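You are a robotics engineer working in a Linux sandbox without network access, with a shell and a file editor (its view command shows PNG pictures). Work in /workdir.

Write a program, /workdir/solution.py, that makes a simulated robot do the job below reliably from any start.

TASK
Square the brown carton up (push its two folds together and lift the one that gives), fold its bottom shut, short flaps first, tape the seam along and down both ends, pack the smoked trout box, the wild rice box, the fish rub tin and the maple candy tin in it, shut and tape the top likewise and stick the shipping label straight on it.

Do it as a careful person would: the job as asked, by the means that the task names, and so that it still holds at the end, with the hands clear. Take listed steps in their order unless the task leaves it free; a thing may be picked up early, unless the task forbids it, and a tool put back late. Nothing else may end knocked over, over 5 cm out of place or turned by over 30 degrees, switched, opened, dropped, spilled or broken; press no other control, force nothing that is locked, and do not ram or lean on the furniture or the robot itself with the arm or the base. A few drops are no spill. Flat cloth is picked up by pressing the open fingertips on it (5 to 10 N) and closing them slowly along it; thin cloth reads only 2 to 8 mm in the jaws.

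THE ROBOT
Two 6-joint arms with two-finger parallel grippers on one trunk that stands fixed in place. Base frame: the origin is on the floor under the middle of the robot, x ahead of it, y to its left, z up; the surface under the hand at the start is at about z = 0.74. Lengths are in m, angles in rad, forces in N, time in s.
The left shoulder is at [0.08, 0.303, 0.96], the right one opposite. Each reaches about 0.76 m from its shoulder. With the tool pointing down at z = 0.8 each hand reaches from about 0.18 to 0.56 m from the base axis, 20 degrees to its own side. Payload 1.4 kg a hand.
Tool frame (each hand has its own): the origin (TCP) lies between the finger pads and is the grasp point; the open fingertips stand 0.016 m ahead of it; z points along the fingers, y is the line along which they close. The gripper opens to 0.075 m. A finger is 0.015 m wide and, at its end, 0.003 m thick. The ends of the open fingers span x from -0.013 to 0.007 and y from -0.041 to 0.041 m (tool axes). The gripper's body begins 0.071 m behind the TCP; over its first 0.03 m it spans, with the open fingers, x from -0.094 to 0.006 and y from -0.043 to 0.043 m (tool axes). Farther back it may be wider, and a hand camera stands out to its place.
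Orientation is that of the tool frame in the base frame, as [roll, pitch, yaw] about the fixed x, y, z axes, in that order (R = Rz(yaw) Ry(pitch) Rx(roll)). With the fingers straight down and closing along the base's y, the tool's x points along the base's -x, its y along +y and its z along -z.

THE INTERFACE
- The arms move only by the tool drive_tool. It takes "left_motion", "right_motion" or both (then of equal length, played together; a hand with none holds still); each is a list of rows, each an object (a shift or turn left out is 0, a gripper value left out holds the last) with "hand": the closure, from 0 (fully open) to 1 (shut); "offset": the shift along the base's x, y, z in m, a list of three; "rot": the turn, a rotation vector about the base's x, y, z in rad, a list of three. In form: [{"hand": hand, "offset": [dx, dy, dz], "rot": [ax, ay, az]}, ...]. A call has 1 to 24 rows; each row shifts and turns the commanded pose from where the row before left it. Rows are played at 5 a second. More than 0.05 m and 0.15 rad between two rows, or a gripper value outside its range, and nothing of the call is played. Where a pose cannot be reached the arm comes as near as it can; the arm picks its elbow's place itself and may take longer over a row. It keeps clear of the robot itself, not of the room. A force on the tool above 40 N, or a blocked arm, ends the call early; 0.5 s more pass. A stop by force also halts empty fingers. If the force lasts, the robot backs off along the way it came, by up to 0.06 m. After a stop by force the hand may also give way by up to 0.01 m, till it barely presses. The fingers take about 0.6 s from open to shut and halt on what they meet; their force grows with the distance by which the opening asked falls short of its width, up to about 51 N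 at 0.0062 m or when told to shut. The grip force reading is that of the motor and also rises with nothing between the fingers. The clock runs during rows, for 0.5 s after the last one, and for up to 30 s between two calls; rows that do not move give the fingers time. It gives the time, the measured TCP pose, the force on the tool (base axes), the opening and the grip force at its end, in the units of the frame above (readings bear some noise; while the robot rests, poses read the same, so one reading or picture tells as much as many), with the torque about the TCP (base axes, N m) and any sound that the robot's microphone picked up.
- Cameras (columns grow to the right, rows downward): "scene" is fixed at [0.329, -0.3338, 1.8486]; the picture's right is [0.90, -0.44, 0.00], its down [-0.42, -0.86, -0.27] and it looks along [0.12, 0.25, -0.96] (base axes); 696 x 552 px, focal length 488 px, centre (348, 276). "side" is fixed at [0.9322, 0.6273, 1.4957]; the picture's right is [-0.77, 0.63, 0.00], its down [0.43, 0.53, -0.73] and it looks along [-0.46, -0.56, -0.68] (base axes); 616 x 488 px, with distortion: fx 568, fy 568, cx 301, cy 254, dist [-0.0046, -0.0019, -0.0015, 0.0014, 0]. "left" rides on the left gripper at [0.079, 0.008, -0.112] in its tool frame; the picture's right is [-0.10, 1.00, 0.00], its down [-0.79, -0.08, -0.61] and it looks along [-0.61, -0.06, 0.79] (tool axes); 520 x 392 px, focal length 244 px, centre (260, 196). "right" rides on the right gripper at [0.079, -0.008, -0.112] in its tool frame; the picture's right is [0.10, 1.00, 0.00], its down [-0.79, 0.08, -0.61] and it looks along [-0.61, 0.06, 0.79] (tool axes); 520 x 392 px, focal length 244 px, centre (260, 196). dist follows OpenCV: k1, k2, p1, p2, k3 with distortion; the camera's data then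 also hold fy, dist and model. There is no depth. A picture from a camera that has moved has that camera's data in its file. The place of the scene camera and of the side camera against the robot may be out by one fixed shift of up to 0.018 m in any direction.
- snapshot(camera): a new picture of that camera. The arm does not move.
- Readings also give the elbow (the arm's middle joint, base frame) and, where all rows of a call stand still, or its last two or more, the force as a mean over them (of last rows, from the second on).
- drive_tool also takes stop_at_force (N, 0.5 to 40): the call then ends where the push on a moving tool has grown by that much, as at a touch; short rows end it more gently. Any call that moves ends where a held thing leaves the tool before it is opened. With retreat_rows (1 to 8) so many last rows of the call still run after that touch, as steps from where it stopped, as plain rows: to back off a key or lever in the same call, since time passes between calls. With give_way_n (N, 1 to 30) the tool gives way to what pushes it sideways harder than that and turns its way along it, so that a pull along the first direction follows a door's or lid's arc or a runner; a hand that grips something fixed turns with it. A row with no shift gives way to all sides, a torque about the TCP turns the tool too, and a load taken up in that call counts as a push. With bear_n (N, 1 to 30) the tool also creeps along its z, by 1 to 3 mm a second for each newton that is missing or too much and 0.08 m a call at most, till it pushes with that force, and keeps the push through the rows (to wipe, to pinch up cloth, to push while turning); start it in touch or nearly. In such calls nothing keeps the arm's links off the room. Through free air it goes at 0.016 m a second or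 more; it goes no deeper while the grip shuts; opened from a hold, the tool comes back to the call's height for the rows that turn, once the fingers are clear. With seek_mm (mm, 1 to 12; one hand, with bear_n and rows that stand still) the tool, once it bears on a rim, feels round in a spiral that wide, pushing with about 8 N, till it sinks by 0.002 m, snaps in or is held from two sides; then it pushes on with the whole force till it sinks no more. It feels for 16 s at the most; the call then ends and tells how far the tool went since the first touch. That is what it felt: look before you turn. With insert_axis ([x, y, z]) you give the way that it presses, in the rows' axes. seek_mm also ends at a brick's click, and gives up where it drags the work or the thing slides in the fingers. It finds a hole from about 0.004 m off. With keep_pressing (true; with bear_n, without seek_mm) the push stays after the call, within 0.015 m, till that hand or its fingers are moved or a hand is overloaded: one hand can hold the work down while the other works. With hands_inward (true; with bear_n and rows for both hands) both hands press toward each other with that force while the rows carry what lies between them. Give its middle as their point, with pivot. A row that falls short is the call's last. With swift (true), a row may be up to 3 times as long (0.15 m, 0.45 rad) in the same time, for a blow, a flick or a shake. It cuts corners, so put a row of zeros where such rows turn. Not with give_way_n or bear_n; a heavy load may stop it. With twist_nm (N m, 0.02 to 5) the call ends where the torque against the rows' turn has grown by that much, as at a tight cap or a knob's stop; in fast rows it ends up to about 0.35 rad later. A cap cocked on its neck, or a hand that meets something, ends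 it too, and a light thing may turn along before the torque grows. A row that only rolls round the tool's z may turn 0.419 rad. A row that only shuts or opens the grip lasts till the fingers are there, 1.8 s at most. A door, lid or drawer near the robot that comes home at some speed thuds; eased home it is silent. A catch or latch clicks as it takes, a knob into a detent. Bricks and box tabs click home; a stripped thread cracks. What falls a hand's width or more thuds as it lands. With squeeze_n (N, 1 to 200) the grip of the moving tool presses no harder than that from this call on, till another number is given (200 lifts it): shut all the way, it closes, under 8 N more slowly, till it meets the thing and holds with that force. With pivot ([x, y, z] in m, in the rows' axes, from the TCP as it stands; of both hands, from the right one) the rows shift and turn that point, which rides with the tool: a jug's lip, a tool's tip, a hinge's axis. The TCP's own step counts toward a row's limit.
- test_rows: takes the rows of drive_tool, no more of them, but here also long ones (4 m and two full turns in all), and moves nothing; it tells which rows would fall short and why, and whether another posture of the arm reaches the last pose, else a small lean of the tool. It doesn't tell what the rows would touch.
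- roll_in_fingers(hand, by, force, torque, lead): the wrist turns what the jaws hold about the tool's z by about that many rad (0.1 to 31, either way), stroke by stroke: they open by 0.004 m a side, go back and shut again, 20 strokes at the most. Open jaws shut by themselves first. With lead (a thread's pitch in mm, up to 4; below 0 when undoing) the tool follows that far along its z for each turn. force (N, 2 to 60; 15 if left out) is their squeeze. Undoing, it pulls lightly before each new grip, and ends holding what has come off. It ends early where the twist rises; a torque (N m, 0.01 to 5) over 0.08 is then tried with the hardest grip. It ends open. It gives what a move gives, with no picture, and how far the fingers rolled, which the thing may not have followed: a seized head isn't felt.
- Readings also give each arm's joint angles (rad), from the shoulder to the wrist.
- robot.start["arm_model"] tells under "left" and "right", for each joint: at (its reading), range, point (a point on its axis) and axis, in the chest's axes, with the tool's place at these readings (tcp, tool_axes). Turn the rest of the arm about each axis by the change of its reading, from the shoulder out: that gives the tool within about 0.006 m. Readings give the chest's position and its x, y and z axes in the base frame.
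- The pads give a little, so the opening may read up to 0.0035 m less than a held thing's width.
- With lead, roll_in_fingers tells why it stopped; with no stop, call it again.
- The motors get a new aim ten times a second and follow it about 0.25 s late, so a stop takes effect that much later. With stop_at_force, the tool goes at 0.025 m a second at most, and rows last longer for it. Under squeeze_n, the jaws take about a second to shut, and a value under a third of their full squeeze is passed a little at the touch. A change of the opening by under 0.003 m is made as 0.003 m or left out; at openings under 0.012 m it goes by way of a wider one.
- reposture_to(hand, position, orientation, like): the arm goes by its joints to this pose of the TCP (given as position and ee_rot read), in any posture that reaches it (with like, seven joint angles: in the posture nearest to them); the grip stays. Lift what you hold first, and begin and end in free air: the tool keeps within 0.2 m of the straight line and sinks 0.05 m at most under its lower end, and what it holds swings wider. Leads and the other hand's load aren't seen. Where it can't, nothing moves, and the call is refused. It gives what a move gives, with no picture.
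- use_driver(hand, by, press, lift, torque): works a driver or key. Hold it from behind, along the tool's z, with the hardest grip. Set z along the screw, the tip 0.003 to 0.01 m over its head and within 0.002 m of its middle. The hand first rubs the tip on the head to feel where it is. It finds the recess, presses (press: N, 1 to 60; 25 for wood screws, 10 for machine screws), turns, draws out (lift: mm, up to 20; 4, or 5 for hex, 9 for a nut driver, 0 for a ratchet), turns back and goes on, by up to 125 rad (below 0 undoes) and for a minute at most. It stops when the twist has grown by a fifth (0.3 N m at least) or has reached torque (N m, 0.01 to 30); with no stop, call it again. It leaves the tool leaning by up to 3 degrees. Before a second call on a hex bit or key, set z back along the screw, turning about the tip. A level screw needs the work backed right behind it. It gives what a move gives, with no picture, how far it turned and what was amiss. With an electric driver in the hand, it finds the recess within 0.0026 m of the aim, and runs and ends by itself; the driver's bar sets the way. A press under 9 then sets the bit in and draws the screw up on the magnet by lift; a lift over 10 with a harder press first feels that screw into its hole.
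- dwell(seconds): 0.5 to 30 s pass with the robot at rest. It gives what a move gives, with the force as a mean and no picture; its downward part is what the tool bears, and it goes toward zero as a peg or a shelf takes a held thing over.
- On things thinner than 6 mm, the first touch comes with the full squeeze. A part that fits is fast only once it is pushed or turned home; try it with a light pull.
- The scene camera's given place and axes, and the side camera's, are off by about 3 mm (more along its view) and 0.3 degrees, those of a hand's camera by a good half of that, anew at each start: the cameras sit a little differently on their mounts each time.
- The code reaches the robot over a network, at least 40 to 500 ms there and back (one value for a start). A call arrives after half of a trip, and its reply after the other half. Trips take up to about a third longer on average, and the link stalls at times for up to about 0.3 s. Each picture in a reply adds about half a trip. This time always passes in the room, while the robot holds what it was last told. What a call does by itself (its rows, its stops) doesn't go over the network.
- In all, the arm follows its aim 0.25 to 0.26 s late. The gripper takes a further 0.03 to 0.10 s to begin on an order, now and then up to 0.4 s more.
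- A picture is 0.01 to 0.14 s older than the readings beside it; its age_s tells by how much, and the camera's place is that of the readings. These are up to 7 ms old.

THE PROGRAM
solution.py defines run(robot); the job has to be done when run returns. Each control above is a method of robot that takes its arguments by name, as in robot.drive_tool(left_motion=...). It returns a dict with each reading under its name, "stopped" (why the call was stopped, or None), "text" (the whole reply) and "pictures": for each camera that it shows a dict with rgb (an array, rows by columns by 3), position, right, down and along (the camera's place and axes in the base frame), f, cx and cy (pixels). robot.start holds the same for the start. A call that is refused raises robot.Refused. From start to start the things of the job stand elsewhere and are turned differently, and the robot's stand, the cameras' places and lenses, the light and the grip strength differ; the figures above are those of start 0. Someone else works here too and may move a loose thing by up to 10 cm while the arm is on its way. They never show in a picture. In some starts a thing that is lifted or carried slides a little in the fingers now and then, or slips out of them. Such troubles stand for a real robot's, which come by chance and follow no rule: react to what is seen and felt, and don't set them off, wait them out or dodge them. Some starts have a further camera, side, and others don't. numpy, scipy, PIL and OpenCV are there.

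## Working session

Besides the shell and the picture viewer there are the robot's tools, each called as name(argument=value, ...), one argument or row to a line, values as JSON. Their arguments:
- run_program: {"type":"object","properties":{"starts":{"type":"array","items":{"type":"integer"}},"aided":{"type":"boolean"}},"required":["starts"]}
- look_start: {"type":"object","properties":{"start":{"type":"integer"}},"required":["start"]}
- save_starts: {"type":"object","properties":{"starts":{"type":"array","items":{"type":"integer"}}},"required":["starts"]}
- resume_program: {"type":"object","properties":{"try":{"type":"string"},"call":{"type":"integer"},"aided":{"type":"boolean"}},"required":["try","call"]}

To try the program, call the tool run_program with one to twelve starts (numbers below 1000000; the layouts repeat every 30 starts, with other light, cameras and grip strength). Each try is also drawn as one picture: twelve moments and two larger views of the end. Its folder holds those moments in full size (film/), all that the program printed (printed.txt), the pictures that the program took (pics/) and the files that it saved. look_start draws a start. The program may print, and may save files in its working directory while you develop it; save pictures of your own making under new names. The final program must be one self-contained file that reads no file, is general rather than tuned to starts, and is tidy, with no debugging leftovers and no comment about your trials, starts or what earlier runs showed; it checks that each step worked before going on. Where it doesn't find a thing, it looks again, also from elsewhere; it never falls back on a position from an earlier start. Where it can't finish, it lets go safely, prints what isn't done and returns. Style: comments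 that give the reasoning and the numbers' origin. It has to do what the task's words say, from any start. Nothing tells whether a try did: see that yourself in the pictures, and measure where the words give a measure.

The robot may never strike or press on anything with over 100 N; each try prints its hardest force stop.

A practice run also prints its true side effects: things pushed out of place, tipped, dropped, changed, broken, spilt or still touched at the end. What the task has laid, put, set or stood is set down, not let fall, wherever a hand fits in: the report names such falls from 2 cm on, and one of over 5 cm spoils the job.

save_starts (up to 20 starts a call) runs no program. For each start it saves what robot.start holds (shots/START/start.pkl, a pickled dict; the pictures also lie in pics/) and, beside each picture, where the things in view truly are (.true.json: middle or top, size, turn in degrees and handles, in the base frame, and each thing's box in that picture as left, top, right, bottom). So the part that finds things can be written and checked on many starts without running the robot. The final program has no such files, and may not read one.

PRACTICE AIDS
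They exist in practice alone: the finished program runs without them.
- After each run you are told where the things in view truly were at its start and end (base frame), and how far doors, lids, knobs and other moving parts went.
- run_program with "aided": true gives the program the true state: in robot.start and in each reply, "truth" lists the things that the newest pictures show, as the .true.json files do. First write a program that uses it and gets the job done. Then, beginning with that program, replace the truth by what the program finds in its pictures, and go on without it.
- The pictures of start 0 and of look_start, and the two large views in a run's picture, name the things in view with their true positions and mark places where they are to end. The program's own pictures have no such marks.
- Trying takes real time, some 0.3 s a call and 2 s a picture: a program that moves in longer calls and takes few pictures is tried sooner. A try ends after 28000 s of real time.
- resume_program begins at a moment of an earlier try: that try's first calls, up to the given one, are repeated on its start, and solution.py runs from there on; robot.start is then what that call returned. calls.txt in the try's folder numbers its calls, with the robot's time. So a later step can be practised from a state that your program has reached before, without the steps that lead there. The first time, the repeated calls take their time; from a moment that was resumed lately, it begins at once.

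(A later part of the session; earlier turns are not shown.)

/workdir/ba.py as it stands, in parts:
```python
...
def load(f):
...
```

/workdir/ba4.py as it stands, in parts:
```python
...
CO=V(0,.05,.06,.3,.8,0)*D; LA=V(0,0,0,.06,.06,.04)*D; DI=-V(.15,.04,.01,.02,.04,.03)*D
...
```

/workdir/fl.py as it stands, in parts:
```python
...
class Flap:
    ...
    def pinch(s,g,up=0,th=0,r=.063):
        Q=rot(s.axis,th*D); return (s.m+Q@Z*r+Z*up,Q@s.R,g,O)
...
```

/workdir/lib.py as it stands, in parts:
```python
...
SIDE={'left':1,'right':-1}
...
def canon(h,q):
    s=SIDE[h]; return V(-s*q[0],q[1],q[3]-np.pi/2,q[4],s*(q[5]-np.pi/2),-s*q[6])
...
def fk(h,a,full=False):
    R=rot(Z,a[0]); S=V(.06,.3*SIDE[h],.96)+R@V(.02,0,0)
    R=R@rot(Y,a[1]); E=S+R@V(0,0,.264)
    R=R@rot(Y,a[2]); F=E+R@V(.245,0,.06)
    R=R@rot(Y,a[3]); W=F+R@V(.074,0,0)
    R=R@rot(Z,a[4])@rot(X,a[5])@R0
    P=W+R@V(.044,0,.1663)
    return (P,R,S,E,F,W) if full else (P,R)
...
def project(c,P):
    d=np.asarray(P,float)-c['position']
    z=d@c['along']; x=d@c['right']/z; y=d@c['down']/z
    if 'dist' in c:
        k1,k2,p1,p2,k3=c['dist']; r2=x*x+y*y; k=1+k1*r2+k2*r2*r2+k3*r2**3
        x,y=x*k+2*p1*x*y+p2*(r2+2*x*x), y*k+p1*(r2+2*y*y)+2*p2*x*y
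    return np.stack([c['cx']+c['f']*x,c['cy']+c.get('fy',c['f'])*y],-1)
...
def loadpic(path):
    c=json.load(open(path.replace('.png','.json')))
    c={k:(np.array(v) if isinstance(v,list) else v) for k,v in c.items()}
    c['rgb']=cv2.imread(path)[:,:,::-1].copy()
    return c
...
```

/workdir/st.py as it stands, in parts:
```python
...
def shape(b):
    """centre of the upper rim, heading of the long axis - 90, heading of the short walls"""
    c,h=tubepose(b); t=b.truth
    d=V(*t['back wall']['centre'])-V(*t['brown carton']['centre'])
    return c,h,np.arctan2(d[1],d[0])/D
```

```bash
cd /workdir; cat ba.py ba2.py ba3.py ba4.py ba5.py; cat solution.py; cat cap.py dry.py; cat ll l py crop.py
```

```text
from lib import *
import glob,sys
from scipy.optimize import least_squares
def cam(c): return {k:(np.array(v) if k!='rgb' else v) for k,v in c.items()}
def handmask(h):
    m=np.full((392,520),255,np.uint8)
    p=np.array([(260,148),(300,175),(345,240),(350,285),(405,285),(410,392),(125,392),(115,285),(185,280),(190,230),(235,175)])
    p[:,0]+=2 if h=='left' else -4
    cv2.fillPoly(m,[p],0); return m
sift=cv2.SIFT_create(1500,contrastThreshold=.025)
def feats(d):
    g=cv2.cvtColor(d['c']['rgb'],cv2.COLOR_RGB2GRAY)
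    k,des=sift.detectAndCompute(g,None if d['h']=='scene' else handmask(d['h']))
    des=np.sqrt(des/des.sum(1,keepdims=True)); uv=np.array([p.pt for p in k])+.25
    c=d['c']; b=np.c_[(uv[:,0]-c['cx'])/c['f'],(uv[:,1]-c['cy'])/c['f'],np.ones(len(uv))]
    d.update(uv=uv,des=des,b=b/np.linalg.norm(b,axis=1)[:,None],sz=np.array([p.size for p in k]))
def load(f):
    out=[]
    for h,c,r,T in pickle.load(open(f,'rb')):
        c=cam(c); C=frame(c['along'],x=c['right']); d=dict(h=h,c=c,C=C,p=c['position'],T=T)
        if h!='scene':
            P=V(*r[h+'_position']); R=Rot.from_euler('xyz',r[h+'_ee_rot']).as_matrix()
            d.update(P=P,R=R,q=ik(h,P,R)[0],Cp=R.T@(c['position']-P),Cr=R.T@C)
        feats(d); out.append(d)
    return out
def match(a,b):
    S=a['des']@b['des'].T; j=S.argmax(1); i=np.arange(len(j)); s1=S[i,j]; mutual=S.argmax(0)[j]==i; S[i,j]=-1; s2=S.max(1)
    ok=mutual&((1-s1)<.64*(1-s2)); i,j=i[ok],j[ok]
    ra,rb=a['b'][i]@a['C'].T,b['b'][j]@b['C'].T; t=b['p']-a['p']
    n=np.cross(ra,t); n/=np.linalg.norm(n,axis=1)[:,None]+1e-9
    ok=abs((n*rb).sum(1))<.12; i,j=i[ok],j[ok]
    if len(i)<12: return i[:0],j[:0]
    E,m=cv2.findEssentialMat(a['b'][i,:2]/a['b'][i,2:],b['b'][j,:2]/b['b'][j,2:],np.eye(3),cv2.RANSAC,.999,.005)
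    if m is None or m.sum()<12: return i[:0],j[:0]
    m=m.ravel()>0; return i[m],j[m]
def tracks(A):
    par={}
    def find(x):
        while par.setdefault(x,x)!=x: x=par[x]
        return x
    N=np.zeros((len(A),len(A)),int)
    for a in range(len(A)):
        for b in range(a):
            i,j=match(A[a],A[b]); N[a,b]=len(i)
            for x,y in zip(i,j): par[find((a,x))]=find((b,y))
    G={}
    for x in list(par): G.setdefault(find(x),[]).append(x)
    G=[g for g in G.values() if len({v for v,_ in g})==len(g) and len(g)>=3]
    return np.array([(k,v,i) for k,g in enumerate(G) for v,i in g]),N
if __name__=='__main__':
  for f in sorted(glob.glob('runs/080*/cal.pkl')):
    A=load(f); O,N=tracks(A); print(f,O[:,0].max()+1,len(O),np.bincount(O[:,1],minlength=27))
    for d in A: d.pop('des')
    pickle.dump((A,O),open(f.replace('cal','trk'),'wb'))
from ba import *
def solve(A,O,poses,x0,prior,loss='cauchy'):
    K,Vw=O[:,0],O[:,1]; B=np.array([A[v]['b'][i] for _,v,i in O]); F=np.array([A[v]['c']['f'] for v in Vw]); n=K.max()+1
    w=np.ones(len(O)); dist=np.ones(len(O))
    def geom(x):
        p,C=poses(x); p=p[Vw]; r=np.einsum('nij,nj->ni',C[Vw],B)
        M=(np.eye(3)-r[:,:,None]*r[:,None])*(w*(F/dist)**2)[:,None,None]
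        H=np.zeros((n,3,3)); g=np.zeros((n,3)); np.add.at(H,K,M); np.add.at(g,K,np.einsum('nij,nj->ni',M,p))
        P=np.linalg.solve(H+1e-3*np.eye(3),g[...,None])[...,0]; d=np.einsum('nji,nj->ni',C[Vw],P[K]-p); L=np.linalg.norm(d,axis=1)
        return np.cross(d/L[:,None],B)*F[:,None],L,P,(d*B).sum(1)>0
    x=x0
    for sc in (20,8,3,1.5,1,1):
        for _ in range(2):
            e,L,P,fr=geom(x); dist=np.clip(L,.1,5); w=fr/(1+(e**2).sum(1)/sc**2)**2+1e-6
        f=lambda x:np.r_[(geom(x)[0]*np.sqrt(w)[:,None]).ravel()/.5,prior(x)]
        for _ in range(2):
            r=f(x); J=np.stack([(f(x+1e-6*d)-r)/1e-6 for d in np.eye(len(x))],1); x=x-np.linalg.solve(J.T@J,J.T@r)
    e,L,P,fr=geom(x); return x,np.linalg.norm(e,axis=1),P,np.linalg.inv(J.T@J)
def model(A,free=False):
    def poses(x):
        ps=[];Cs=[]
        for k,d in enumerate(A):
            if d['h']=='scene': ps.append(d['p']+x[24:27]); Cs.append(rot(x[27:30],1)@d['C']); continue
            y=x[:12] if d['h']=='left' else x[12:24]
            P,R=fk(d['h'],d['q']+y[:6]+(x[30+6*k:36+6*k] if free else 0)); ps.append(P+R@(d['Cp']+y[6:9])); Cs.append(R@rot(y[9:],1)@d['Cr'])
        return np.array(ps),np.array(Cs)
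    s=np.r_[([.03]*6+[.0015]*3+[.003]*3)*2,[.01]*3,[.005]*3,[.01]*(6*len(A) if free else 0)]
    return poses,np.zeros(len(s)),lambda x:x/s
if __name__=='__main__':
  for f in sorted(glob.glob('runs/080*/trk.pkl')):
    A,O=pickle.load(open(f,'rb'))
    x,e,P,C=solve(A,O,*model(A))
    print(f[9:16],'med %.2f  in1.5: %.2f'%(np.median(e),(e<1.5).mean()),'scene',(x[24:27]*1e3).round(),(x[27:30]/D).round(2))
    for y in (x[:12],x[12:24]): print('    dq',(y[:6]/D).round(1),'mount',(y[6:9]*1e3).round(1),(y[9:]/D).round(1))
    print('    sd',(np.sqrt(np.diag(C))[:6]/D).round(2),'per view',np.array([np.median(e[O[:,1]==v]) if (O[:,1]==v).any() else 0 for v in range(27)]).round(1))
from ba2 import *
def tau(h,q):
    def U(q):
        P,R,S,E,F,W=fk(h,q,True)
        return 9.81*(.7*(P+R@V(-.042,0,-.11))[2]+.06*(P+R@V(.085,0,-.115))[2]+.35*W[2]+.45*F[2]+.5*(E+F)[2]/2+.5*E[2]+.6*(S+E)[2]/2)
    return np.array([-(U(q+1e-5*d)-U(q))/1e-5 for d in np.eye(6)])
def prep(A):
    prev={}
    for d in A:
        if d['h']=='scene': continue
        s=SIDE[d['h']]; d['tau']=tau(d['h'],d['q']); q0=prev.get(d['h'],ik(d['h'],V(.16,.58*s,1.0),down(75*s,0))[0]); d['dir']=np.clip((d['q']-q0)/.03,-1,1); prev[d['h']]=d['q']
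def model2(A,feat,sig):
    ft=[None if d['h']=='scene' else feat(d) for d in A]
    def poses(x):
        ps=[];Cs=[]
        for k,d in enumerate(A):
            if d['h']=='scene': ps.append(d['p']+x[24:27]); Cs.append(rot(x[27:30],1)@d['C']); continue
            y=x[:12] if d['h']=='left' else x[12:24]
            P,R=fk(d['h'],d['q']+y[:6]+ft[k]@x[30:]); ps.append(P+R@(d['Cp']+y[6:9])); Cs.append(R@rot(y[9:],1)@d['Cr'])
        return np.array(ps),np.array(Cs)
    s=np.r_[([.03]*6+[.0015]*3+[.003]*3)*2,[.01]*3,[.005]*3,sig]
    return poses,np.zeros(len(s)),lambda x:x/s
if __name__=='__main__':
  for f in sorted(glob.glob('runs/080*/trk.pkl')):
    A,O=pickle.load(open(f,'rb')); prep(A)
    if f.endswith('13/trk.pkl'): print(np.array([d['tau'] for d in A[1:14]]).round(2))
    feat=lambda d:np.c_[np.diag(d['tau'])[:,1:],np.diag(np.tanh(d['tau']/.02))[:,3:],np.diag(d['dir'])]
    x,e,P,C=solve(A,O,*model2(A,feat,[.003,.003,.02,.02,.05]+[.02]*3+[.01]*6))
    print(f[9:16],'med %.2f  in1.5: %.2f'%(np.median(e),(e<1.5).mean()),'scene',(x[24:27]*1e3).round(),(x[27:30]/D).round(2))
    for y in (x[:12],x[12:24]): print('    dq',(y[:6]/D).round(1),'mount',(y[6:9]*1e3).round(1),(y[9:]/D).round(1))
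    print('    deg/Nm',(x[30:35]/D).round(2),'lash',(x[35:38]/D).round(2),'dir',(x[38:]/D).round(2))
    print('    per view',np.array([np.median(e[O[:,1]==v]) if (O[:,1]==v).any() else 0 for v in range(27)]).round(1))
from ba3 import *
from calfit import corners
def truescene(s):
    c=loadpic('shots/%d/pics/000_scene.png'%s); obs=[]
    for t in json.load(open('shots/%d/pics/000_scene.true.json'%s))['things']:
        if t.get('box') and t['name'].endswith(('tin','box','label')):
            K=corners(t); uv=project(c,K); b=np.array(t['box'],float); e=b-np.r_[uv.min(0),uv.max(0)]
            if (abs(e[2:]-e[:2])<2.5).all(): obs.append((K,b))
    C=frame(c['along'],x=c['right'])
    def mk(x): Q=rot(x[3:],1)@C; return dict(c,position=c['position']+x[:3],right=Q[:,0],down=Q[:,1],along=Q[:,2])
    def F(x): return np.r_[np.concatenate([b-np.r_[project(mk(x),K).min(0),project(mk(x),K).max(0)] for K,b in obs])/.5,x[:3]/.01,x[3:]/.005]
    return least_squares(F,np.zeros(6),x_scale=.01).x,len(obs)
CO=V(0,.05,.06,.3,.8,0)*D; LA=V(0,0,0,.06,.06,.04)*D; DI=-V(.15,.04,.01,.02,.04,.03)*D
def model3(A,sb):
    ft=[None if d['h']=='scene' else CO*d['tau']+LA*np.tanh(d['tau']/.02)+DI*d['dir'] for d in A]
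    def poses(x):
        ps=[];Cs=[]
        for k,d in enumerate(A):
            if d['h']=='scene': ps.append(d['p']+x[24:27]); Cs.append(rot(x[27:30],1)@d['C']); continue
            y=x[:12] if d['h']=='left' else x[12:24]; z=x[30:36] if d['h']=='left' else x[36:42]; b0=V(.06,.3*SIDE[d['h']],.9)
            P,R=fk(d['h'],d['q']+y[:6]+ft[k]); Q=rot(z[3:]*V(1,1,0),1); P=b0+z[:3]+Q@(P-b0); R=Q@R
            ps.append(P+R@(d['Cp']+y[6:9])); Cs.append(R@rot(y[9:],1)@d['Cr'])
        return np.array(ps),np.array(Cs)
    s=np.r_[([.03]*6+[.0015]*3+[.003]*3)*2,[.01]*3,[.005]*3,([sb]*3+[sb]*3)*2]
    return poses,np.zeros(len(s)),lambda x:x/s
if __name__=='__main__':
  for f in sorted(glob.glob('runs/080*/trk.pkl')):
    A,O=pickle.load(open(f,'rb')); prep(A); s=int(f.split('start')[1].split('/')[0])
    t,n=truescene(s); x,e,P,C=solve(A,O,*model3(A,.01))
    print(s,'med %.2f  in1.5: %.2f'%(np.median(e),(e<1.5).mean()),'scene',(x[24:27]*1e3).round(),(x[27:30]/D).round(2),'true',(t[:3]*1e3).round(),(t[3:]/D).round(2),n)
    for y,z in ((x[:12],x[30:36]),(x[12:24],x[36:])): print('    dq',(y[:6]/D).round(1),'mount',(y[6:9]*1e3).round(1),(y[9:]/D).round(1),'base',(z[:3]*1e3).round(1),(z[3:5]/D).round(2))
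from ba4 import *
def anchored(A,O,s,t):
    """true points of tracks that lie on the tops of goods / label"""
    T={x['name']:x for d in A for x in d['T']}; C=rot(t[3:],1)@A[0]['C']; p=A[0]['p']+t[:3]; out={}
    for k,v,i in O[O[:,1]==0]:
        r=C@A[0]['b'][i]
        for n,x in T.items():
            if n.endswith(('tin','box','label')):
                z=x['foot_top_z'][1]-(.001 if 'label' in n else 0); P=p+r*(z-p[2])/r[2]; l=rot(Z,-x['yaw']*D)@(P-x['centre'])
                if (np.hypot(*l[:2])<.023 if 'tin' in n else (abs(l[:2])<V(*x['size'][:2])/2-.004).all()): out[k]=P
    return out
if __name__=='__main__':
  for f in sorted(glob.glob('runs/080*/trk.pkl')):
    A,O=pickle.load(open(f,'rb')); prep(A); s=int(f.split('start')[1].split('/')[0])
    t,n=truescene(s); an=anchored(A,O,s,t); poses,x0,pr=model3(A,.01)
    x,e,P,C=solve(A,O,poses,x0,lambda x:np.r_[pr(x),x[[33,34,39,40]]/1e-4])
    E=np.array([P[k]-p for k,p in an.items()]); g=np.median(E,0)
    print(s,'med %.2f  in1.5: %.2f'%(np.median(e),(e<1.5).mean()),'scene',(x[24:27]*1e3).round(),(x[27:30]/D).round(2),'true',(t[:3]*1e3).round(),(t[3:]/D).round(2),'gauge',(g*1e3).round(1),len(E),(np.median(abs(E-g),0)*1e3).round(1))
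    st=pickle.load(open('shots/%d/start.pkl'%s,'rb'))
    for h,y,z in (('left',x[:12],x[30:36]),('right',x[12:24],x[36:])):
        o=''
        for q in (canon(h,st[h+'_joint angles']),ik(h,V(.35,.3*SIDE[h],.9),down(0))[0],ik(h,V(.4,.1*SIDE[h],.8),down(0))[0]):
            o+=' %s'%((fk(h,q+y[:6]+CO*tau(h,q))[0]+z[:3]-g-fk(h,q)[0])*1e3).round()
        print('    dq',(y[:6]/D).round(1),'mount',(y[6:9]*1e3).round(),'base',((z[:3]-g)*1e3).round(1),'err at',o)
import sys; sys.path.insert(0,'/workdir')
from cl import *
def poses(s):
    hz=lambda yaw,pitch,roll: (lambda z:rot(z,roll*D)@frame(z,x=-Z))(hv(yaw)*np.cos(pitch*D)-Z*np.sin(pitch*D))
    L=[(V(.25,.35,1.0),down(0,0)),(V(.40,.45,.97),down(20,15)),(V(.40,.28,.95),down(70,10)),(V(.38,.15,1.0),down(0,20)),(V(.30,.05,.97),down(-40,5)),(V(.42,.0,1.0),down(-90,40)),
       (V(.40,.10,.93),down(0,10,-30)),(V(.42,.05,.95),hz(-70,25,60)),(V(.45,.05,1.0),hz(0,10,0)),(V(.45,.05,1.0),hz(0,20,60)),(V(.45,.2,1.0),hz(0,30,-60)),(V(.35,.3,1.0),down(-110,0)),(V(.38,.15,1.0),down(0,20))]
    M=np.diag([1,s,1]); return [(M@P,M@R@M) for P,R in L]
def run(robot):
  try:
    b=Rig(robot); data=[]
    def park(s): return (V(.16,.58*s,1.0),down(75*s,0),1)
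    b.move(left=jpath(b,'left',park(1)),right=jpath(b,'right',park(-1)),step=.045,turn=.14)
    def rec(cam):
        r=robot.snapshot(camera=cam); data.append((cam,r['pictures'][cam],{k:v for k,v in b.r.items() if k.startswith(('left','right'))},r.get('truth')))
    rec('scene')
    for h,s in SIDE.items():
        for p in poses(s):
            b.move(**{h:jpath(b,h,p)},step=.045,turn=.14,hold=2); rec(h)
        b.move(**{h:jpath(b,h,park(s))},step=.045,turn=.14)
    pickle.dump(data,open('cal.pkl','wb'))
  except Exception:
    import traceback; log(traceback.format_exc()[-300:])
from lib import *
def links(h,P,R):
    a,m=ik(h,P,R); P,R,S,E,F,W=fk(h,a,True)
    Ra=rot(Z,a[0])@rot(Y,a[1]+a[2]); E2=E+Ra@V(.06,0,.06)
    t=lambda *v:P+R@V(*v)
    return m,[(V(S[0],S[1],.88),S),(S,E),(E,E2),(E2,F),(F,W),(W,t(-.044,0,-.08)),(t(-.07,0,-.085),t(-.02,0,-.085)),(t(-.03,0,-.06),t(-.005,0,-.02))],t(.09,0,-.115)
T=np.linspace(0,1,7)[:,None]
def pts(L): return np.concatenate([a+(b-a)*T for a,b in L])
def gap(A,B):
    d=np.linalg.norm(A[:,None]-B[None],axis=2); i,j=np.unravel_index(d.argmin(),d.shape); return d[i,j],i//7,j//7
# dry run of solution.py from a state file: ideal robot, static truth; prints ik warnings and the least gap between the arms
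import sys,os,pickle,re,numpy as np
sys.path.insert(0,'/workdir')
from cap import *
src=open('/workdir/solution.py').read(); st=pickle.load(open(re.search(r"'(/workdir/runs/[^']*pkl)'",src).group(1),'rb'))
class Fake:
    def __init__(s):
        s.p=dict(st['cmd']); s.r=dict(st['r'],text='',stopped=None,pictures={'side':0,'scene':0,'left':0,'right':0}); s.start=s.r; s.n=st['n']
    def drive_tool(s,**k):
        s.n+=1; n=len(next(v for a,v in k.items() if a.endswith('motion'))); g=9
        for i in range(n):
            for h in SIDE:
                if h+'_motion' in k:
                    r=k[h+'_motion'][i]; s.p[h]=(s.p[h][0]+r['offset'],rot(r['rot'],1)@s.p[h][1])
            g=min(g,gap(*[pts(links(h,*s.p[h])[1]) for h in SIDE])[0])
        if g<.115: log('  !! gap',s.n,round(g,3))
        s.r=dict(s.r,time=s.r['time']+n*.2+.7)
        for h in SIDE: s.r[h+'_position']=s.p[h][0]; s.r[h+'_ee_rot']=Rot.from_matrix(s.p[h][1]).as_euler('xyz')
        return s.r
    def snapshot(s,**k): s.n+=1; return s.r
    dwell=snapshot
os.makedirs('/tmp/dry',exist_ok=True); os.chdir('/tmp/dry'); open('log.txt','w')
import core; core.Rig.settle=lambda *a,**k:None
g={}; exec(src,g); g['run'](Fake())
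L=open('log.txt').read().split('\n')
for i,l in enumerate(L):
    if '!!' in l or 'Error' in l or 'line ' in l: print(l[:60],'<-',next((x[:30] for x in L[i:] if x.startswith('[')),''))
print('dry done')
#!/bin/bash
./l 240 | sed 's/F\[[^]]*\] //g; s/r\[[^]]*\] //g; s/w0.0[0-9]*//g; s/ 90 walls//'
#!/bin/bash
./last ${1:-240} | sed 's/ax \[[^]]*\]//; s/  T \[.*//' | awk '/^   tube/{printf " ##%s", substr($0,8); next}{printf "\n%s",$0}END{print ""}'
#!/bin/bash
PYTHONPATH=/workdir:$PYTHONPATH python3 "$@"
import sys,cv2,numpy as np,glob,os
# usage: crop.py run cols scale x0 y0 x1 y1 [pattern ...]
run=sys.argv[1]
run=sorted(glob.glob('/workdir/runs/*'))[-1] if run=='last' else glob.glob('/workdir/runs/%s*'%run)[0]
cols=int(sys.argv[2]); sc=float(sys.argv[3]); x0,y0,x1,y1=map(int,sys.argv[4:8]); pats=sys.argv[8:] or ['*']
fs=[]
for p in pats: fs+=[f for f in sorted(glob.glob(run+'/'+(p if '/' in p else 'pics/'+p)+'.png')) if not os.path.basename(f).startswith('000')]
ims=[]
for f in fs:
    im=cv2.resize(cv2.imread(f)[y0:y1,x0:x1],None,fx=sc,fy=sc,interpolation=cv2.INTER_CUBIC if sc>1 else cv2.INTER_AREA); cv2.putText(im,os.path.basename(f)[:-4],(3,14),0,.5,(0,255,255),1); ims.append(im)
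H=max(i.shape[0] for i in ims);W=max(i.shape[1] for i in ims)
o=np.zeros((H*((len(ims)+cols-1)//cols),W*cols,3),np.uint8)
for k,i in enumerate(ims): o[k//cols*H:k//cols*H+i.shape[0],k%cols*W:k%cols*W+i.shape[1]]=i
cv2.imwrite('/workdir/v/m.png',o); print(run,len(ims),o.shape)
```

View /workdir/start0/pics/000_scene.png

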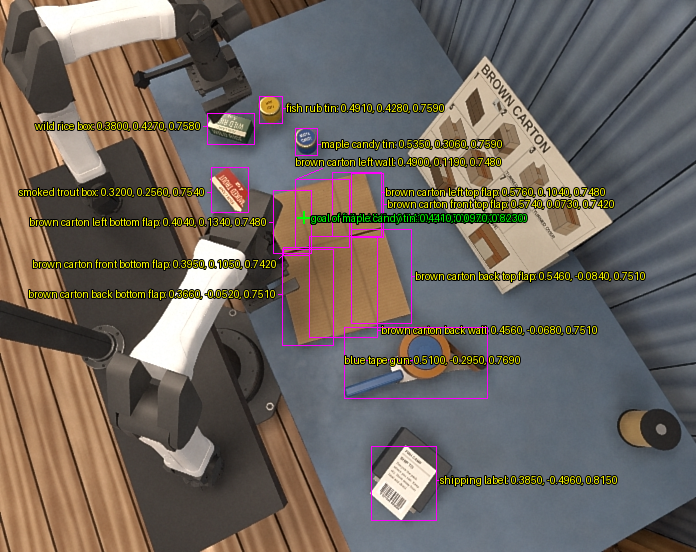

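```bash
cd /workdir; cat > /tmp/m.py <<'E'
from lib import *
import glob
ims=[]
for f in sorted(glob.glob('runs/080*/cal.pkl')):
    d=pickle.load(open(f,'rb')); im=d[0][1]['rgb'][:,:,::-1].copy(); print(f,im.shape,d[0][1]['f'],d[0][1].keys())
    im=cv2.resize(im,(640,int(640*im.shape[0]/im.shape[1]))); o=np.zeros((520,640,3),np.uint8); o[:im.shape[0]]=im[:520]; cv2.putText(o,f[9:16],(3,14),0,.5,(0,255,255),1); ims.append(o)
cv2.imwrite('v/m.png',np.vstack([np.hstack(ims[:3]),np.hstack(ims[3:])]))
E
./py /tmp/m.py; cat shots/0/pics/000_scene.true.json | head -c 3000
```

```text
runs/080_start13/cal.pkl (552, 696, 3) 758.3 dict_keys(['position', 'right', 'down', 'along', 'f', 'cx', 'cy', 'age_s', 'rgb'])
runs/080_start17/cal.pkl (552, 696, 3) 758.3 dict_keys(['position', 'right', 'down', 'along', 'f', 'cx', 'cy', 'age_s', 'rgb'])
runs/080_start2/cal.pkl (552, 696, 3) 502.0 dict_keys(['position', 'right', 'down', 'along', 'f', 'cx', 'cy', 'age_s', 'rgb'])
runs/080_start23/cal.pkl (552, 696, 3) 647.4 dict_keys(['position', 'right', 'down', 'along', 'f', 'cx', 'cy', 'age_s', 'rgb'])
runs/080_start28/cal.pkl (552, 696, 3) 640.6 dict_keys(['position', 'right', 'down', 'along', 'f', 'cx', 'cy', 'age_s', 'rgb'])
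runs/080_start5/cal.pkl (552, 696, 3) 521.6 dict_keys(['position', 'right', 'down', 'along', 'f', 'cx', 'cy', 'age_s', 'rgb'])
{"time_s": 0.0, "things": [{"name": "brown carton", "centre": [0.484, 0.089, 0.742], "size": [0.22, 0.101, 0.004], "yaw": -100.0, "tilt": 0, "foot_top_z": [0.74, 0.743]}, {"name": "smoked trout box", "centre": [0.32, 0.256, 0.754], "size": [0.12, 0.052, 0.028], "yaw": 103.0, "tilt": 0, "foot_top_z": [0.74, 0.768], "box": [211, 167, 248, 212]}, {"name": "brown carton inside", "top": [0.441, 0.097, 0.823], "size": [0.208, 0.148], "yaw": -100.0}, {"name": "wild rice box", "centre": [0.38, 0.427, 0.758], "size": [0.1, 0.05, 0.036], "yaw": 137.0, "tilt": 0, "foot_top_z": [0.74, 0.776], "box": [207, 113, 254, 144]}, {"name": "fish rub tin", "centre": [0.491, 0.428, 0.759], "size": [0.053, 0.053, 0.039], "yaw": 173.0, "tilt": 0, "foot_top_z": [0.74, 0.779], "box": [259, 96, 282, 123]}, {"name": "maple candy tin", "centre": [0.535, 0.306, 0.759], "size": [0.053, 0.053, 0.039], "yaw": -6.0, "tilt": 0, "foot_top_z": [0.74, 0.779], "box": [295, 128, 317, 155]}, {"name": "shipping label", "centre": [0.385, -0.496, 0.815], "size": [0.076, 0.114, 0.0], "yaw": -65.0, "tilt": 0, "foot_top_z": [0.814, 0.816], "box": [371, 446, 436, 520]}, {"name": "brown carton back bottom flap", "centre": [0.366, -0.052, 0.751], "handles": [[0.328, -0.082, 0.751]], "moves": "turns", "axis": [-0.18, -0.98, 0.0], "pivot": [0.407, -0.059, 0.751], "now": 0.0, "shut_open": [90.0, 0.0], "box": [282, 249, 333, 345]}, {"name": "brown carton back wall", "centre": [0.456, -0.068, 0.751], "moves": "turns", "axis": [-0.98, 0.18, 0.0], "pivot": [0.437, -0.176, 0.749], "now": 178.0, "shut_open": [90.0, 0.0], "box": [309, 236, 377, 337]}, {"name": "brown carton front bottom flap", "centre": [0.395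, 0.105, 0.742], "handles": [[0.369, 0.146, 0.742]], "moves": "turns", "axis": [0.18, 0.98, 0.0], "pivot": [0.435, 0.098, 0.742], "now": 0.0, "shut_open": [90.0, 0.0], "box": [283, 247, 309, 255]}, {"name": "brown carton left bottom flap", "centre": [0.404, 0.134, 0.748], "handles": [[0.367, 0.115, 0.749]], "moves": "turns", "axis": [-0.18, -0.98, 0.03], "pivot": [0.444, 0.127, 0.748], "now": 0.0, "shut_open": [90.0, 0.0], "box": [273, 190, 311, 253]}, {"name": "brown carton left wall", "centre": [0.49, 0.119, 0.748], "moves": "turns", "axis": [-0.98, 0.18, 0.0], "pivot": [0.476, 0.04, 0.749], "now": 2.0, "shut_open": [90.0, 0.0], "box": [295, 179, 349, 247]}, {"name": "brown carton back top flap", "centre": [0.546, -0.084, 0.751], "handles": [[0.578, -0.09, 0.751]], "moves": "turns", "axis": [0.18, 0.98, 0.0], "pivot": [0.506, -0.077, 0.751], "now": 0.0, "shut_open": [90.0, 0.0], "box": [351, 229, 411, 323]}, {"name": "brown carton front top flap", "centre": [0.574, 0.073, 0.742], "handles": [[0.606, 0.068, 0.742]], "moves": "turns", "axis": [-0.18, -0.98, 0.0], "pivot": [0.534, 0.08, 0.742], "now": 0.0, "shut_open": [90.0, 0.0], "box": [351, 173, 383, 237]}, {"name": "brown carton left top flap", "centre": [0.576, 0.104, 0.748], "handles": [[0.608, 0.098, 0.748]], "moves": "turns", "axis": [0.18, 0.
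```

View /workdir/v/m.png

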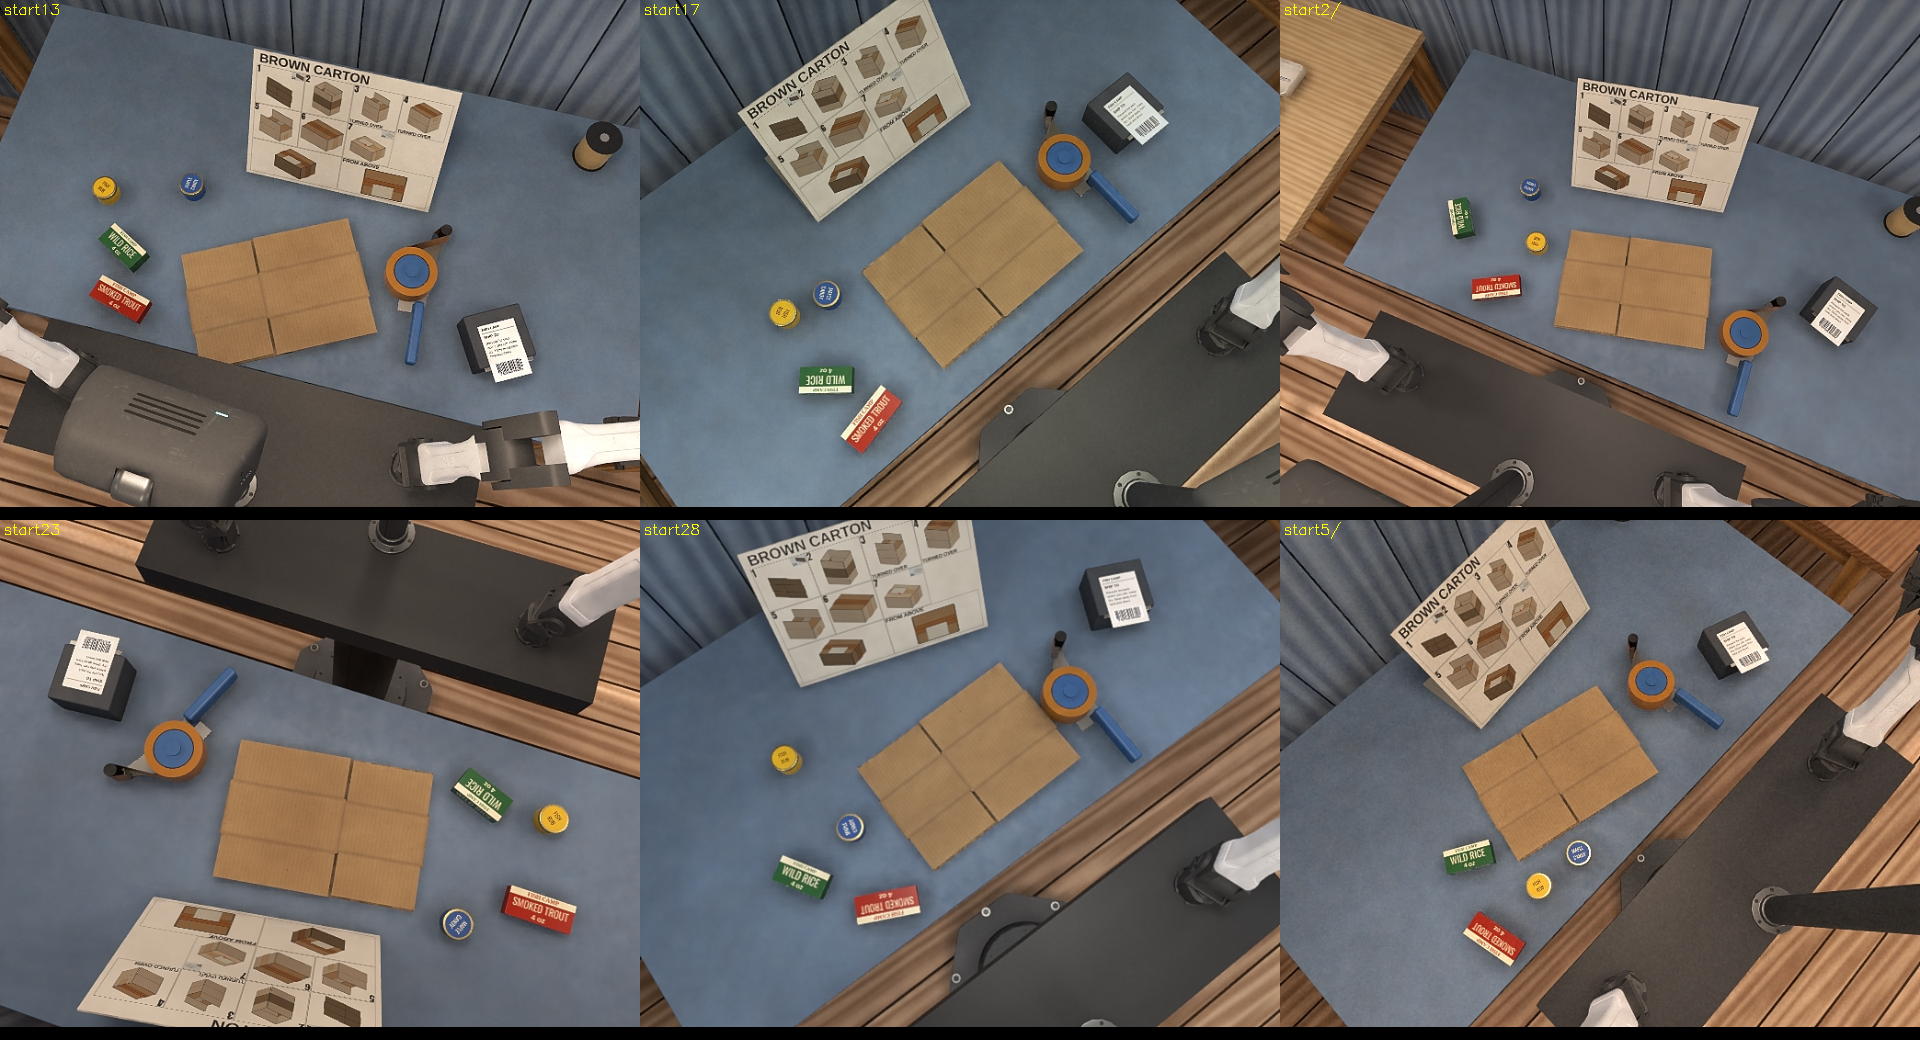

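```bash
cd /workdir; cat > /tmp/m.py <<'E'
from lib import *
import glob
d=pickle.load(open('runs/080_start13/cal.pkl','rb'))
a=d[0][1]['rgb'][40:250,260:510,::-1]; a=cv2.resize(a,None,fx=4,fy=4,interpolation=cv2.INTER_CUBIC)
b=d[9][1]['rgb'][:,:,::-1]; b=cv2.resize(b,None,fx=2,fy=2,interpolation=cv2.INTER_CUBIC)
o=np.zeros((840,2040,3),np.uint8); o[:a.shape[0],:a.shape[1]]=a; o[:784,1000:]=b
cv2.imwrite('v/m.png',o)
E
./py /tmp/m.py; python3 -c "
import json
for t in json.load(open('shots/0/pics/000_scene.true.json'))['things']:
    if 'carton' not in t['name']: print(t)
print(json.load(open('shots/0/pics/000_scene.true.json')).keys())"
```

```text
{'name': 'smoked trout box', 'centre': [0.32, 0.256, 0.754], 'size': [0.12, 0.052, 0.028], 'yaw': 103.0, 'tilt': 0, 'foot_top_z': [0.74, 0.768], 'box': [211, 167, 248, 212]}
{'name': 'wild rice box', 'centre': [0.38, 0.427, 0.758], 'size': [0.1, 0.05, 0.036], 'yaw': 137.0, 'tilt': 0, 'foot_top_z': [0.74, 0.776], 'box': [207, 113, 254, 144]}
{'name': 'fish rub tin', 'centre': [0.491, 0.428, 0.759], 'size': [0.053, 0.053, 0.039], 'yaw': 173.0, 'tilt': 0, 'foot_top_z': [0.74, 0.779], 'box': [259, 96, 282, 123]}
{'name': 'maple candy tin', 'centre': [0.535, 0.306, 0.759], 'size': [0.053, 0.053, 0.039], 'yaw': -6.0, 'tilt': 0, 'foot_top_z': [0.74, 0.779], 'box': [295, 128, 317, 155]}
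{'name': 'shipping label', 'centre': [0.385, -0.496, 0.815], 'size': [0.076, 0.114, 0.0], 'yaw': -65.0, 'tilt': 0, 'foot_top_z': [0.814, 0.816], 'box': [371, 446, 436, 520]}
{'name': 'blue tape gun', 'centre': [0.51, -0.295, 0.769], 'size': [0.307, 0.125, 0.058], 'yaw': -8.0, 'tilt': 0, 'foot_top_z': [0.74, 0.798], 'handles': [[0.415, -0.299, 0.769]], 'box': [344, 327, 487, 398]}
dict_keys(['time_s', 'things'])
```

View /workdir/v/m.png

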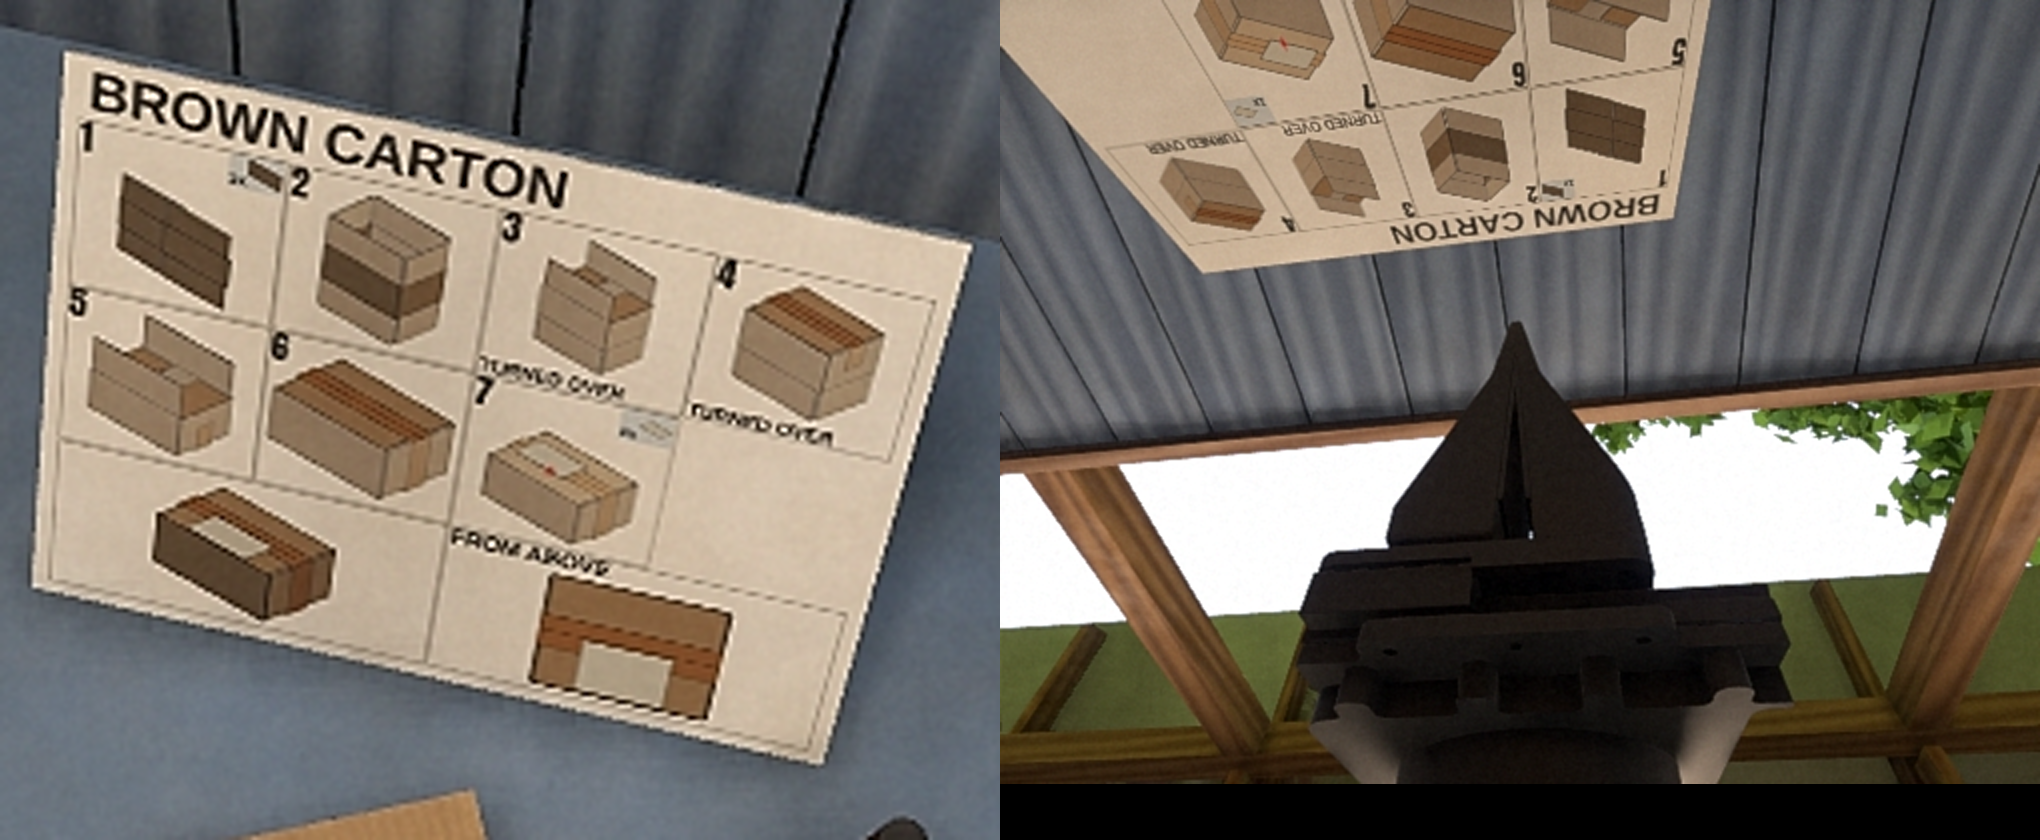

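```bash
cd /workdir
cat stage.py; cat lay.py | head -40; cat lab1.py | head -20
```

```text
from lib import *
import cam
T=pickle.load(open('truth0.pkl','rb'))
def edge(s):
    c=cam.loadpic('shots/%d/pics/000_scene.png'%s); im=cam.ortho(c,.74,.1,.5,-.7,.6,.004).astype(float)
    blue=(im[...,2]>im[...,0]*1.15)&(im[...,2]>50)
    f=blue.mean(1); i=np.nonzero(f>.12)[0].max(); return .5-.004*i
def rectd(p,c,yaw,hx,hy):
    d=(p-c[:2])@rot(Z,yaw*D)[:2,:2]; q=np.abs(d)-[hx,hy]; return np.linalg.norm(np.maximum(q,0),axis=-1)+np.minimum(q.max(-1),0)
GUN=V([-.055,0,.014],[-.02,0,.014],[.02,0,.014],[.06,0,.02],[.121,.019,.056],[.19,-.02,.025],[.226,-.035,.025])
HANDF=V([.05-.06,0,.055],[.05,0,.05],[.05+.1,0,.02])
for s in range(30):
    t={k['name']:k for k in (T[s] if isinstance(T[s],list) else T[s].values())}
    L=t.get('shipping label')
    if not L: print(s,'no label'); continue
    lc=V(*L['centre']); ly=L['yaw']; fc=lc+hv(ly+90)*.026; e=edge(s); best=[]
    for yaw in list(range(-120,-20,5))+list(range(15,120,5)):
        G=rot(Z,yaw*D)[:2,:2]
        for x in np.arange(.2,.6,.01):
            for y in np.arange(-.66,-.1,.01):
                p=GUN[:,:2]@G.T+[x,y]; r=GUN[:,2]; q=HANDF[:,:2]@G.T+[x,y]
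                a=min((rectd(p,fc,ly,.06,.06)-r).min(),(rectd(p,lc,ly,.038,.057)-r).min(),(rectd(q[1],fc,ly,.06,.075)-.035))
                if a<.012: continue
                b=min((rectd(p,V(.455,-.11),5,.085,.115)-r).min(),(rectd(q,V(.455,-.11),5,.085,.115)-HANDF[:,2]).min())-.01
                c=min((rectd(p,V(.42,.02),0,.13,.19)-r).min(),(rectd(p,V(.41,-.2),0,.04,.035)-r).min())
                d=min(p[4,0]-e-.02,p[4,1]+.62)
                m=min(a,b,c,d)
                if m<.012: continue
                P=V(x,y,.769)+hv(yaw)*.05
                k=min(ik('right',P+Z*z,down(yaw+f))[1] for f in (0,180) for z in (0,.1))
                if k>.05: best.append((round(min(m,.04)+min(k,.2)*.05,3),round(m,3),round(k,2),yaw,round(x,2),round(y,2)))
    best.sort(reverse=True); print(s,'edge %.2f'%e,fc[:2].round(2),ly,len(best),[tuple(map(float,b[1:])) for b in best[:1]],'neg' ,[tuple(map(float,b[1:])) for b in best if b[3]<0][:1],flush=True)
import pickle,numpy as np,cv2
T=pickle.load(open('truth0.pkl','rb'))
S=260
def px(p): return (int((.7-p[1])*S),int((1.0-p[0])*S))
def rect(c,sx,sy,yaw):
    a=np.radians(yaw); R=np.array([[np.cos(a),-np.sin(a)],[np.sin(a),np.cos(a)]])
    return [np.array(c[:2])+R@np.array(v)*1 for v in ((sx/2,sy/2),(-sx/2,sy/2),(-sx/2,-sy/2),(sx/2,-sy/2))]
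out=[]
for s in range(30):
    im=np.full((int(.9*S),int(1.5*S),3),255,np.uint8); t={k['name']:k for k in (T[s] if isinstance(T[s],list) else T[s].values())}
    for x in (.2,.4,.6,.8): cv2.line(im,px((x,.7)),px((x,-.8)),(225,225,225))
    for y in (-.6,-.3,0,.3,.6): cv2.line(im,px((0,y)),px((1,y)),(225,225,225))
    def poly(p,c): cv2.fillPoly(im,[np.array([px(q) for q in p])],c)
    for n,k in t.items():
        if n=='brown carton':
            a=np.radians(k['yaw']); u=np.array([np.cos(a),np.sin(a)]); poly(rect(np.array(k['centre'][:2])+.08*u,.38,.26,k['yaw']),(110,160,200)); cv2.circle(im,px(k['centre']),2,(0,0,0),-1)
        elif 'box' in n and 'size' in k: poly(rect(k['centre'],*k['size'][:2],k['yaw']),(0,0,200) if 'trout' in n else (0,130,0))
        elif 'tin' in n and 'size' in k: cv2.circle(im,px(k['centre']),int(.0265*S),(0,200,230) if 'fish' in n else (200,0,0),-1)
        elif 'label' in n: poly(rect(k['centre'],*k['size'][:2],k['yaw']),(90,90,90))
        elif 'gun' in n:
            a=np.radians(k['yaw']); R=np.array([[np.cos(a),-np.sin(a)],[np.sin(a),np.cos(a)]]); h=np.array(k['handles'][0][:2])
            poly(rect(h,.13,.024,k['yaw']),(200,100,0)); cv2.circle(im,px(h+R@[.121,.019]),int(.055*S),(0,120,240),-1); cv2.line(im,px(h+R@[.121,0]),px(h+R@[.226,-.04]),(0,0,0),6)
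    cv2.putText(im,str(s),(3,15),0,.5,(0,0,0),1); cv2.rectangle(im,(0,0),im.shape[1::-1],(0,0,0)); out.append(im)
cv2.imwrite('v/m.png',np.vstack([np.hstack(out[i:i+5]) for i in range(0,30,5)]))
from cap import *
import glob
def truth(s):
    t={}
    for f in glob.glob('shots/%d/pics/*.true.json'%s)+glob.glob('shots/%d/*.true.json'%s):
        d=json.load(open(f)); d=d if isinstance(d,list) else d.get('things',d)
        for x in d: t[x['name']]=x
    return t
if __name__=='__main__':
  for s in range(30):
    t=truth(s); L=t.get('shipping label')
    if not L: print(s,'none'); continue
    d=L['yaw']+90; c=V(*L['centre']); g=t.get('blue tape gun')
    o=[]
    for gam in (-60,-30,0,30,60):
        best=None
        for be in (0,10,20,30,40,50):
            for sd in (1,-1):
                z=hv(d+gam)*np.cos(be*D)-Z*np.sin(be*D); R=frame(z,x=sd*hv(d+gam+90)); P=c-hv(d)*.047-z*.006
                ok=True
```

```bash
cd /workdir; cat > /tmp/m.py <<'E'
from lib import *
ims=[]; err=[]
for s in range(30):
    c=loadpic('shots/%d/pics/000_scene.png'%s); st=pickle.load(open('shots/%d/start.pkl'%s,'rb'))
    for h in SIDE:
        P,R=fk(h,canon(h,st[h+'_joint angles'])); err.append(np.r_[P-st[h+'_position'],st[h+'_position']])
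    x,y=np.meshgrid(np.arange(.9,.1,-.004),np.arange(.76,-.76,-.004),indexing='ij')
    uv=project(c,np.stack([x,y,x*0+.745],-1)).astype(np.float32)
    im=cv2.remap(c['rgb'][:,:,::-1].copy(),uv[...,0],uv[...,1],cv2.INTER_LINEAR)
    f=lambda x,y:(int((.76-y)/.004),int((.9-x)/.004))
    cv2.rectangle(im,f(.55,.21),f(.29,-.17),(0,255,0),1); cv2.circle(im,f(.06,.3),120,(0,255,255),1); cv2.circle(im,f(.06,-.3),120,(0,255,255),1)
    cv2.putText(im,str(s),(3,14),0,.5,(0,255,255),1); ims.append(im)
cv2.imwrite('v/m.png',np.vstack([np.hstack(ims[i:i+5]) for i in range(0,30,5)]))
err=np.array(err); print(abs(err[:,:3]).max(0),err[::2,3:].min(0),err[::2,3:].max(0),err[1::2,3:].min(0),err[1::2,3:].max(0))
E
./py /tmp/m.py
```

```text
[0.0005 0.0005 0.0006] [0.1856 0.0951 0.9539] [0.3666 0.5895 1.0276] [ 0.2603 -0.4904  0.9515] [0.3569 0.0291 1.0137]
```

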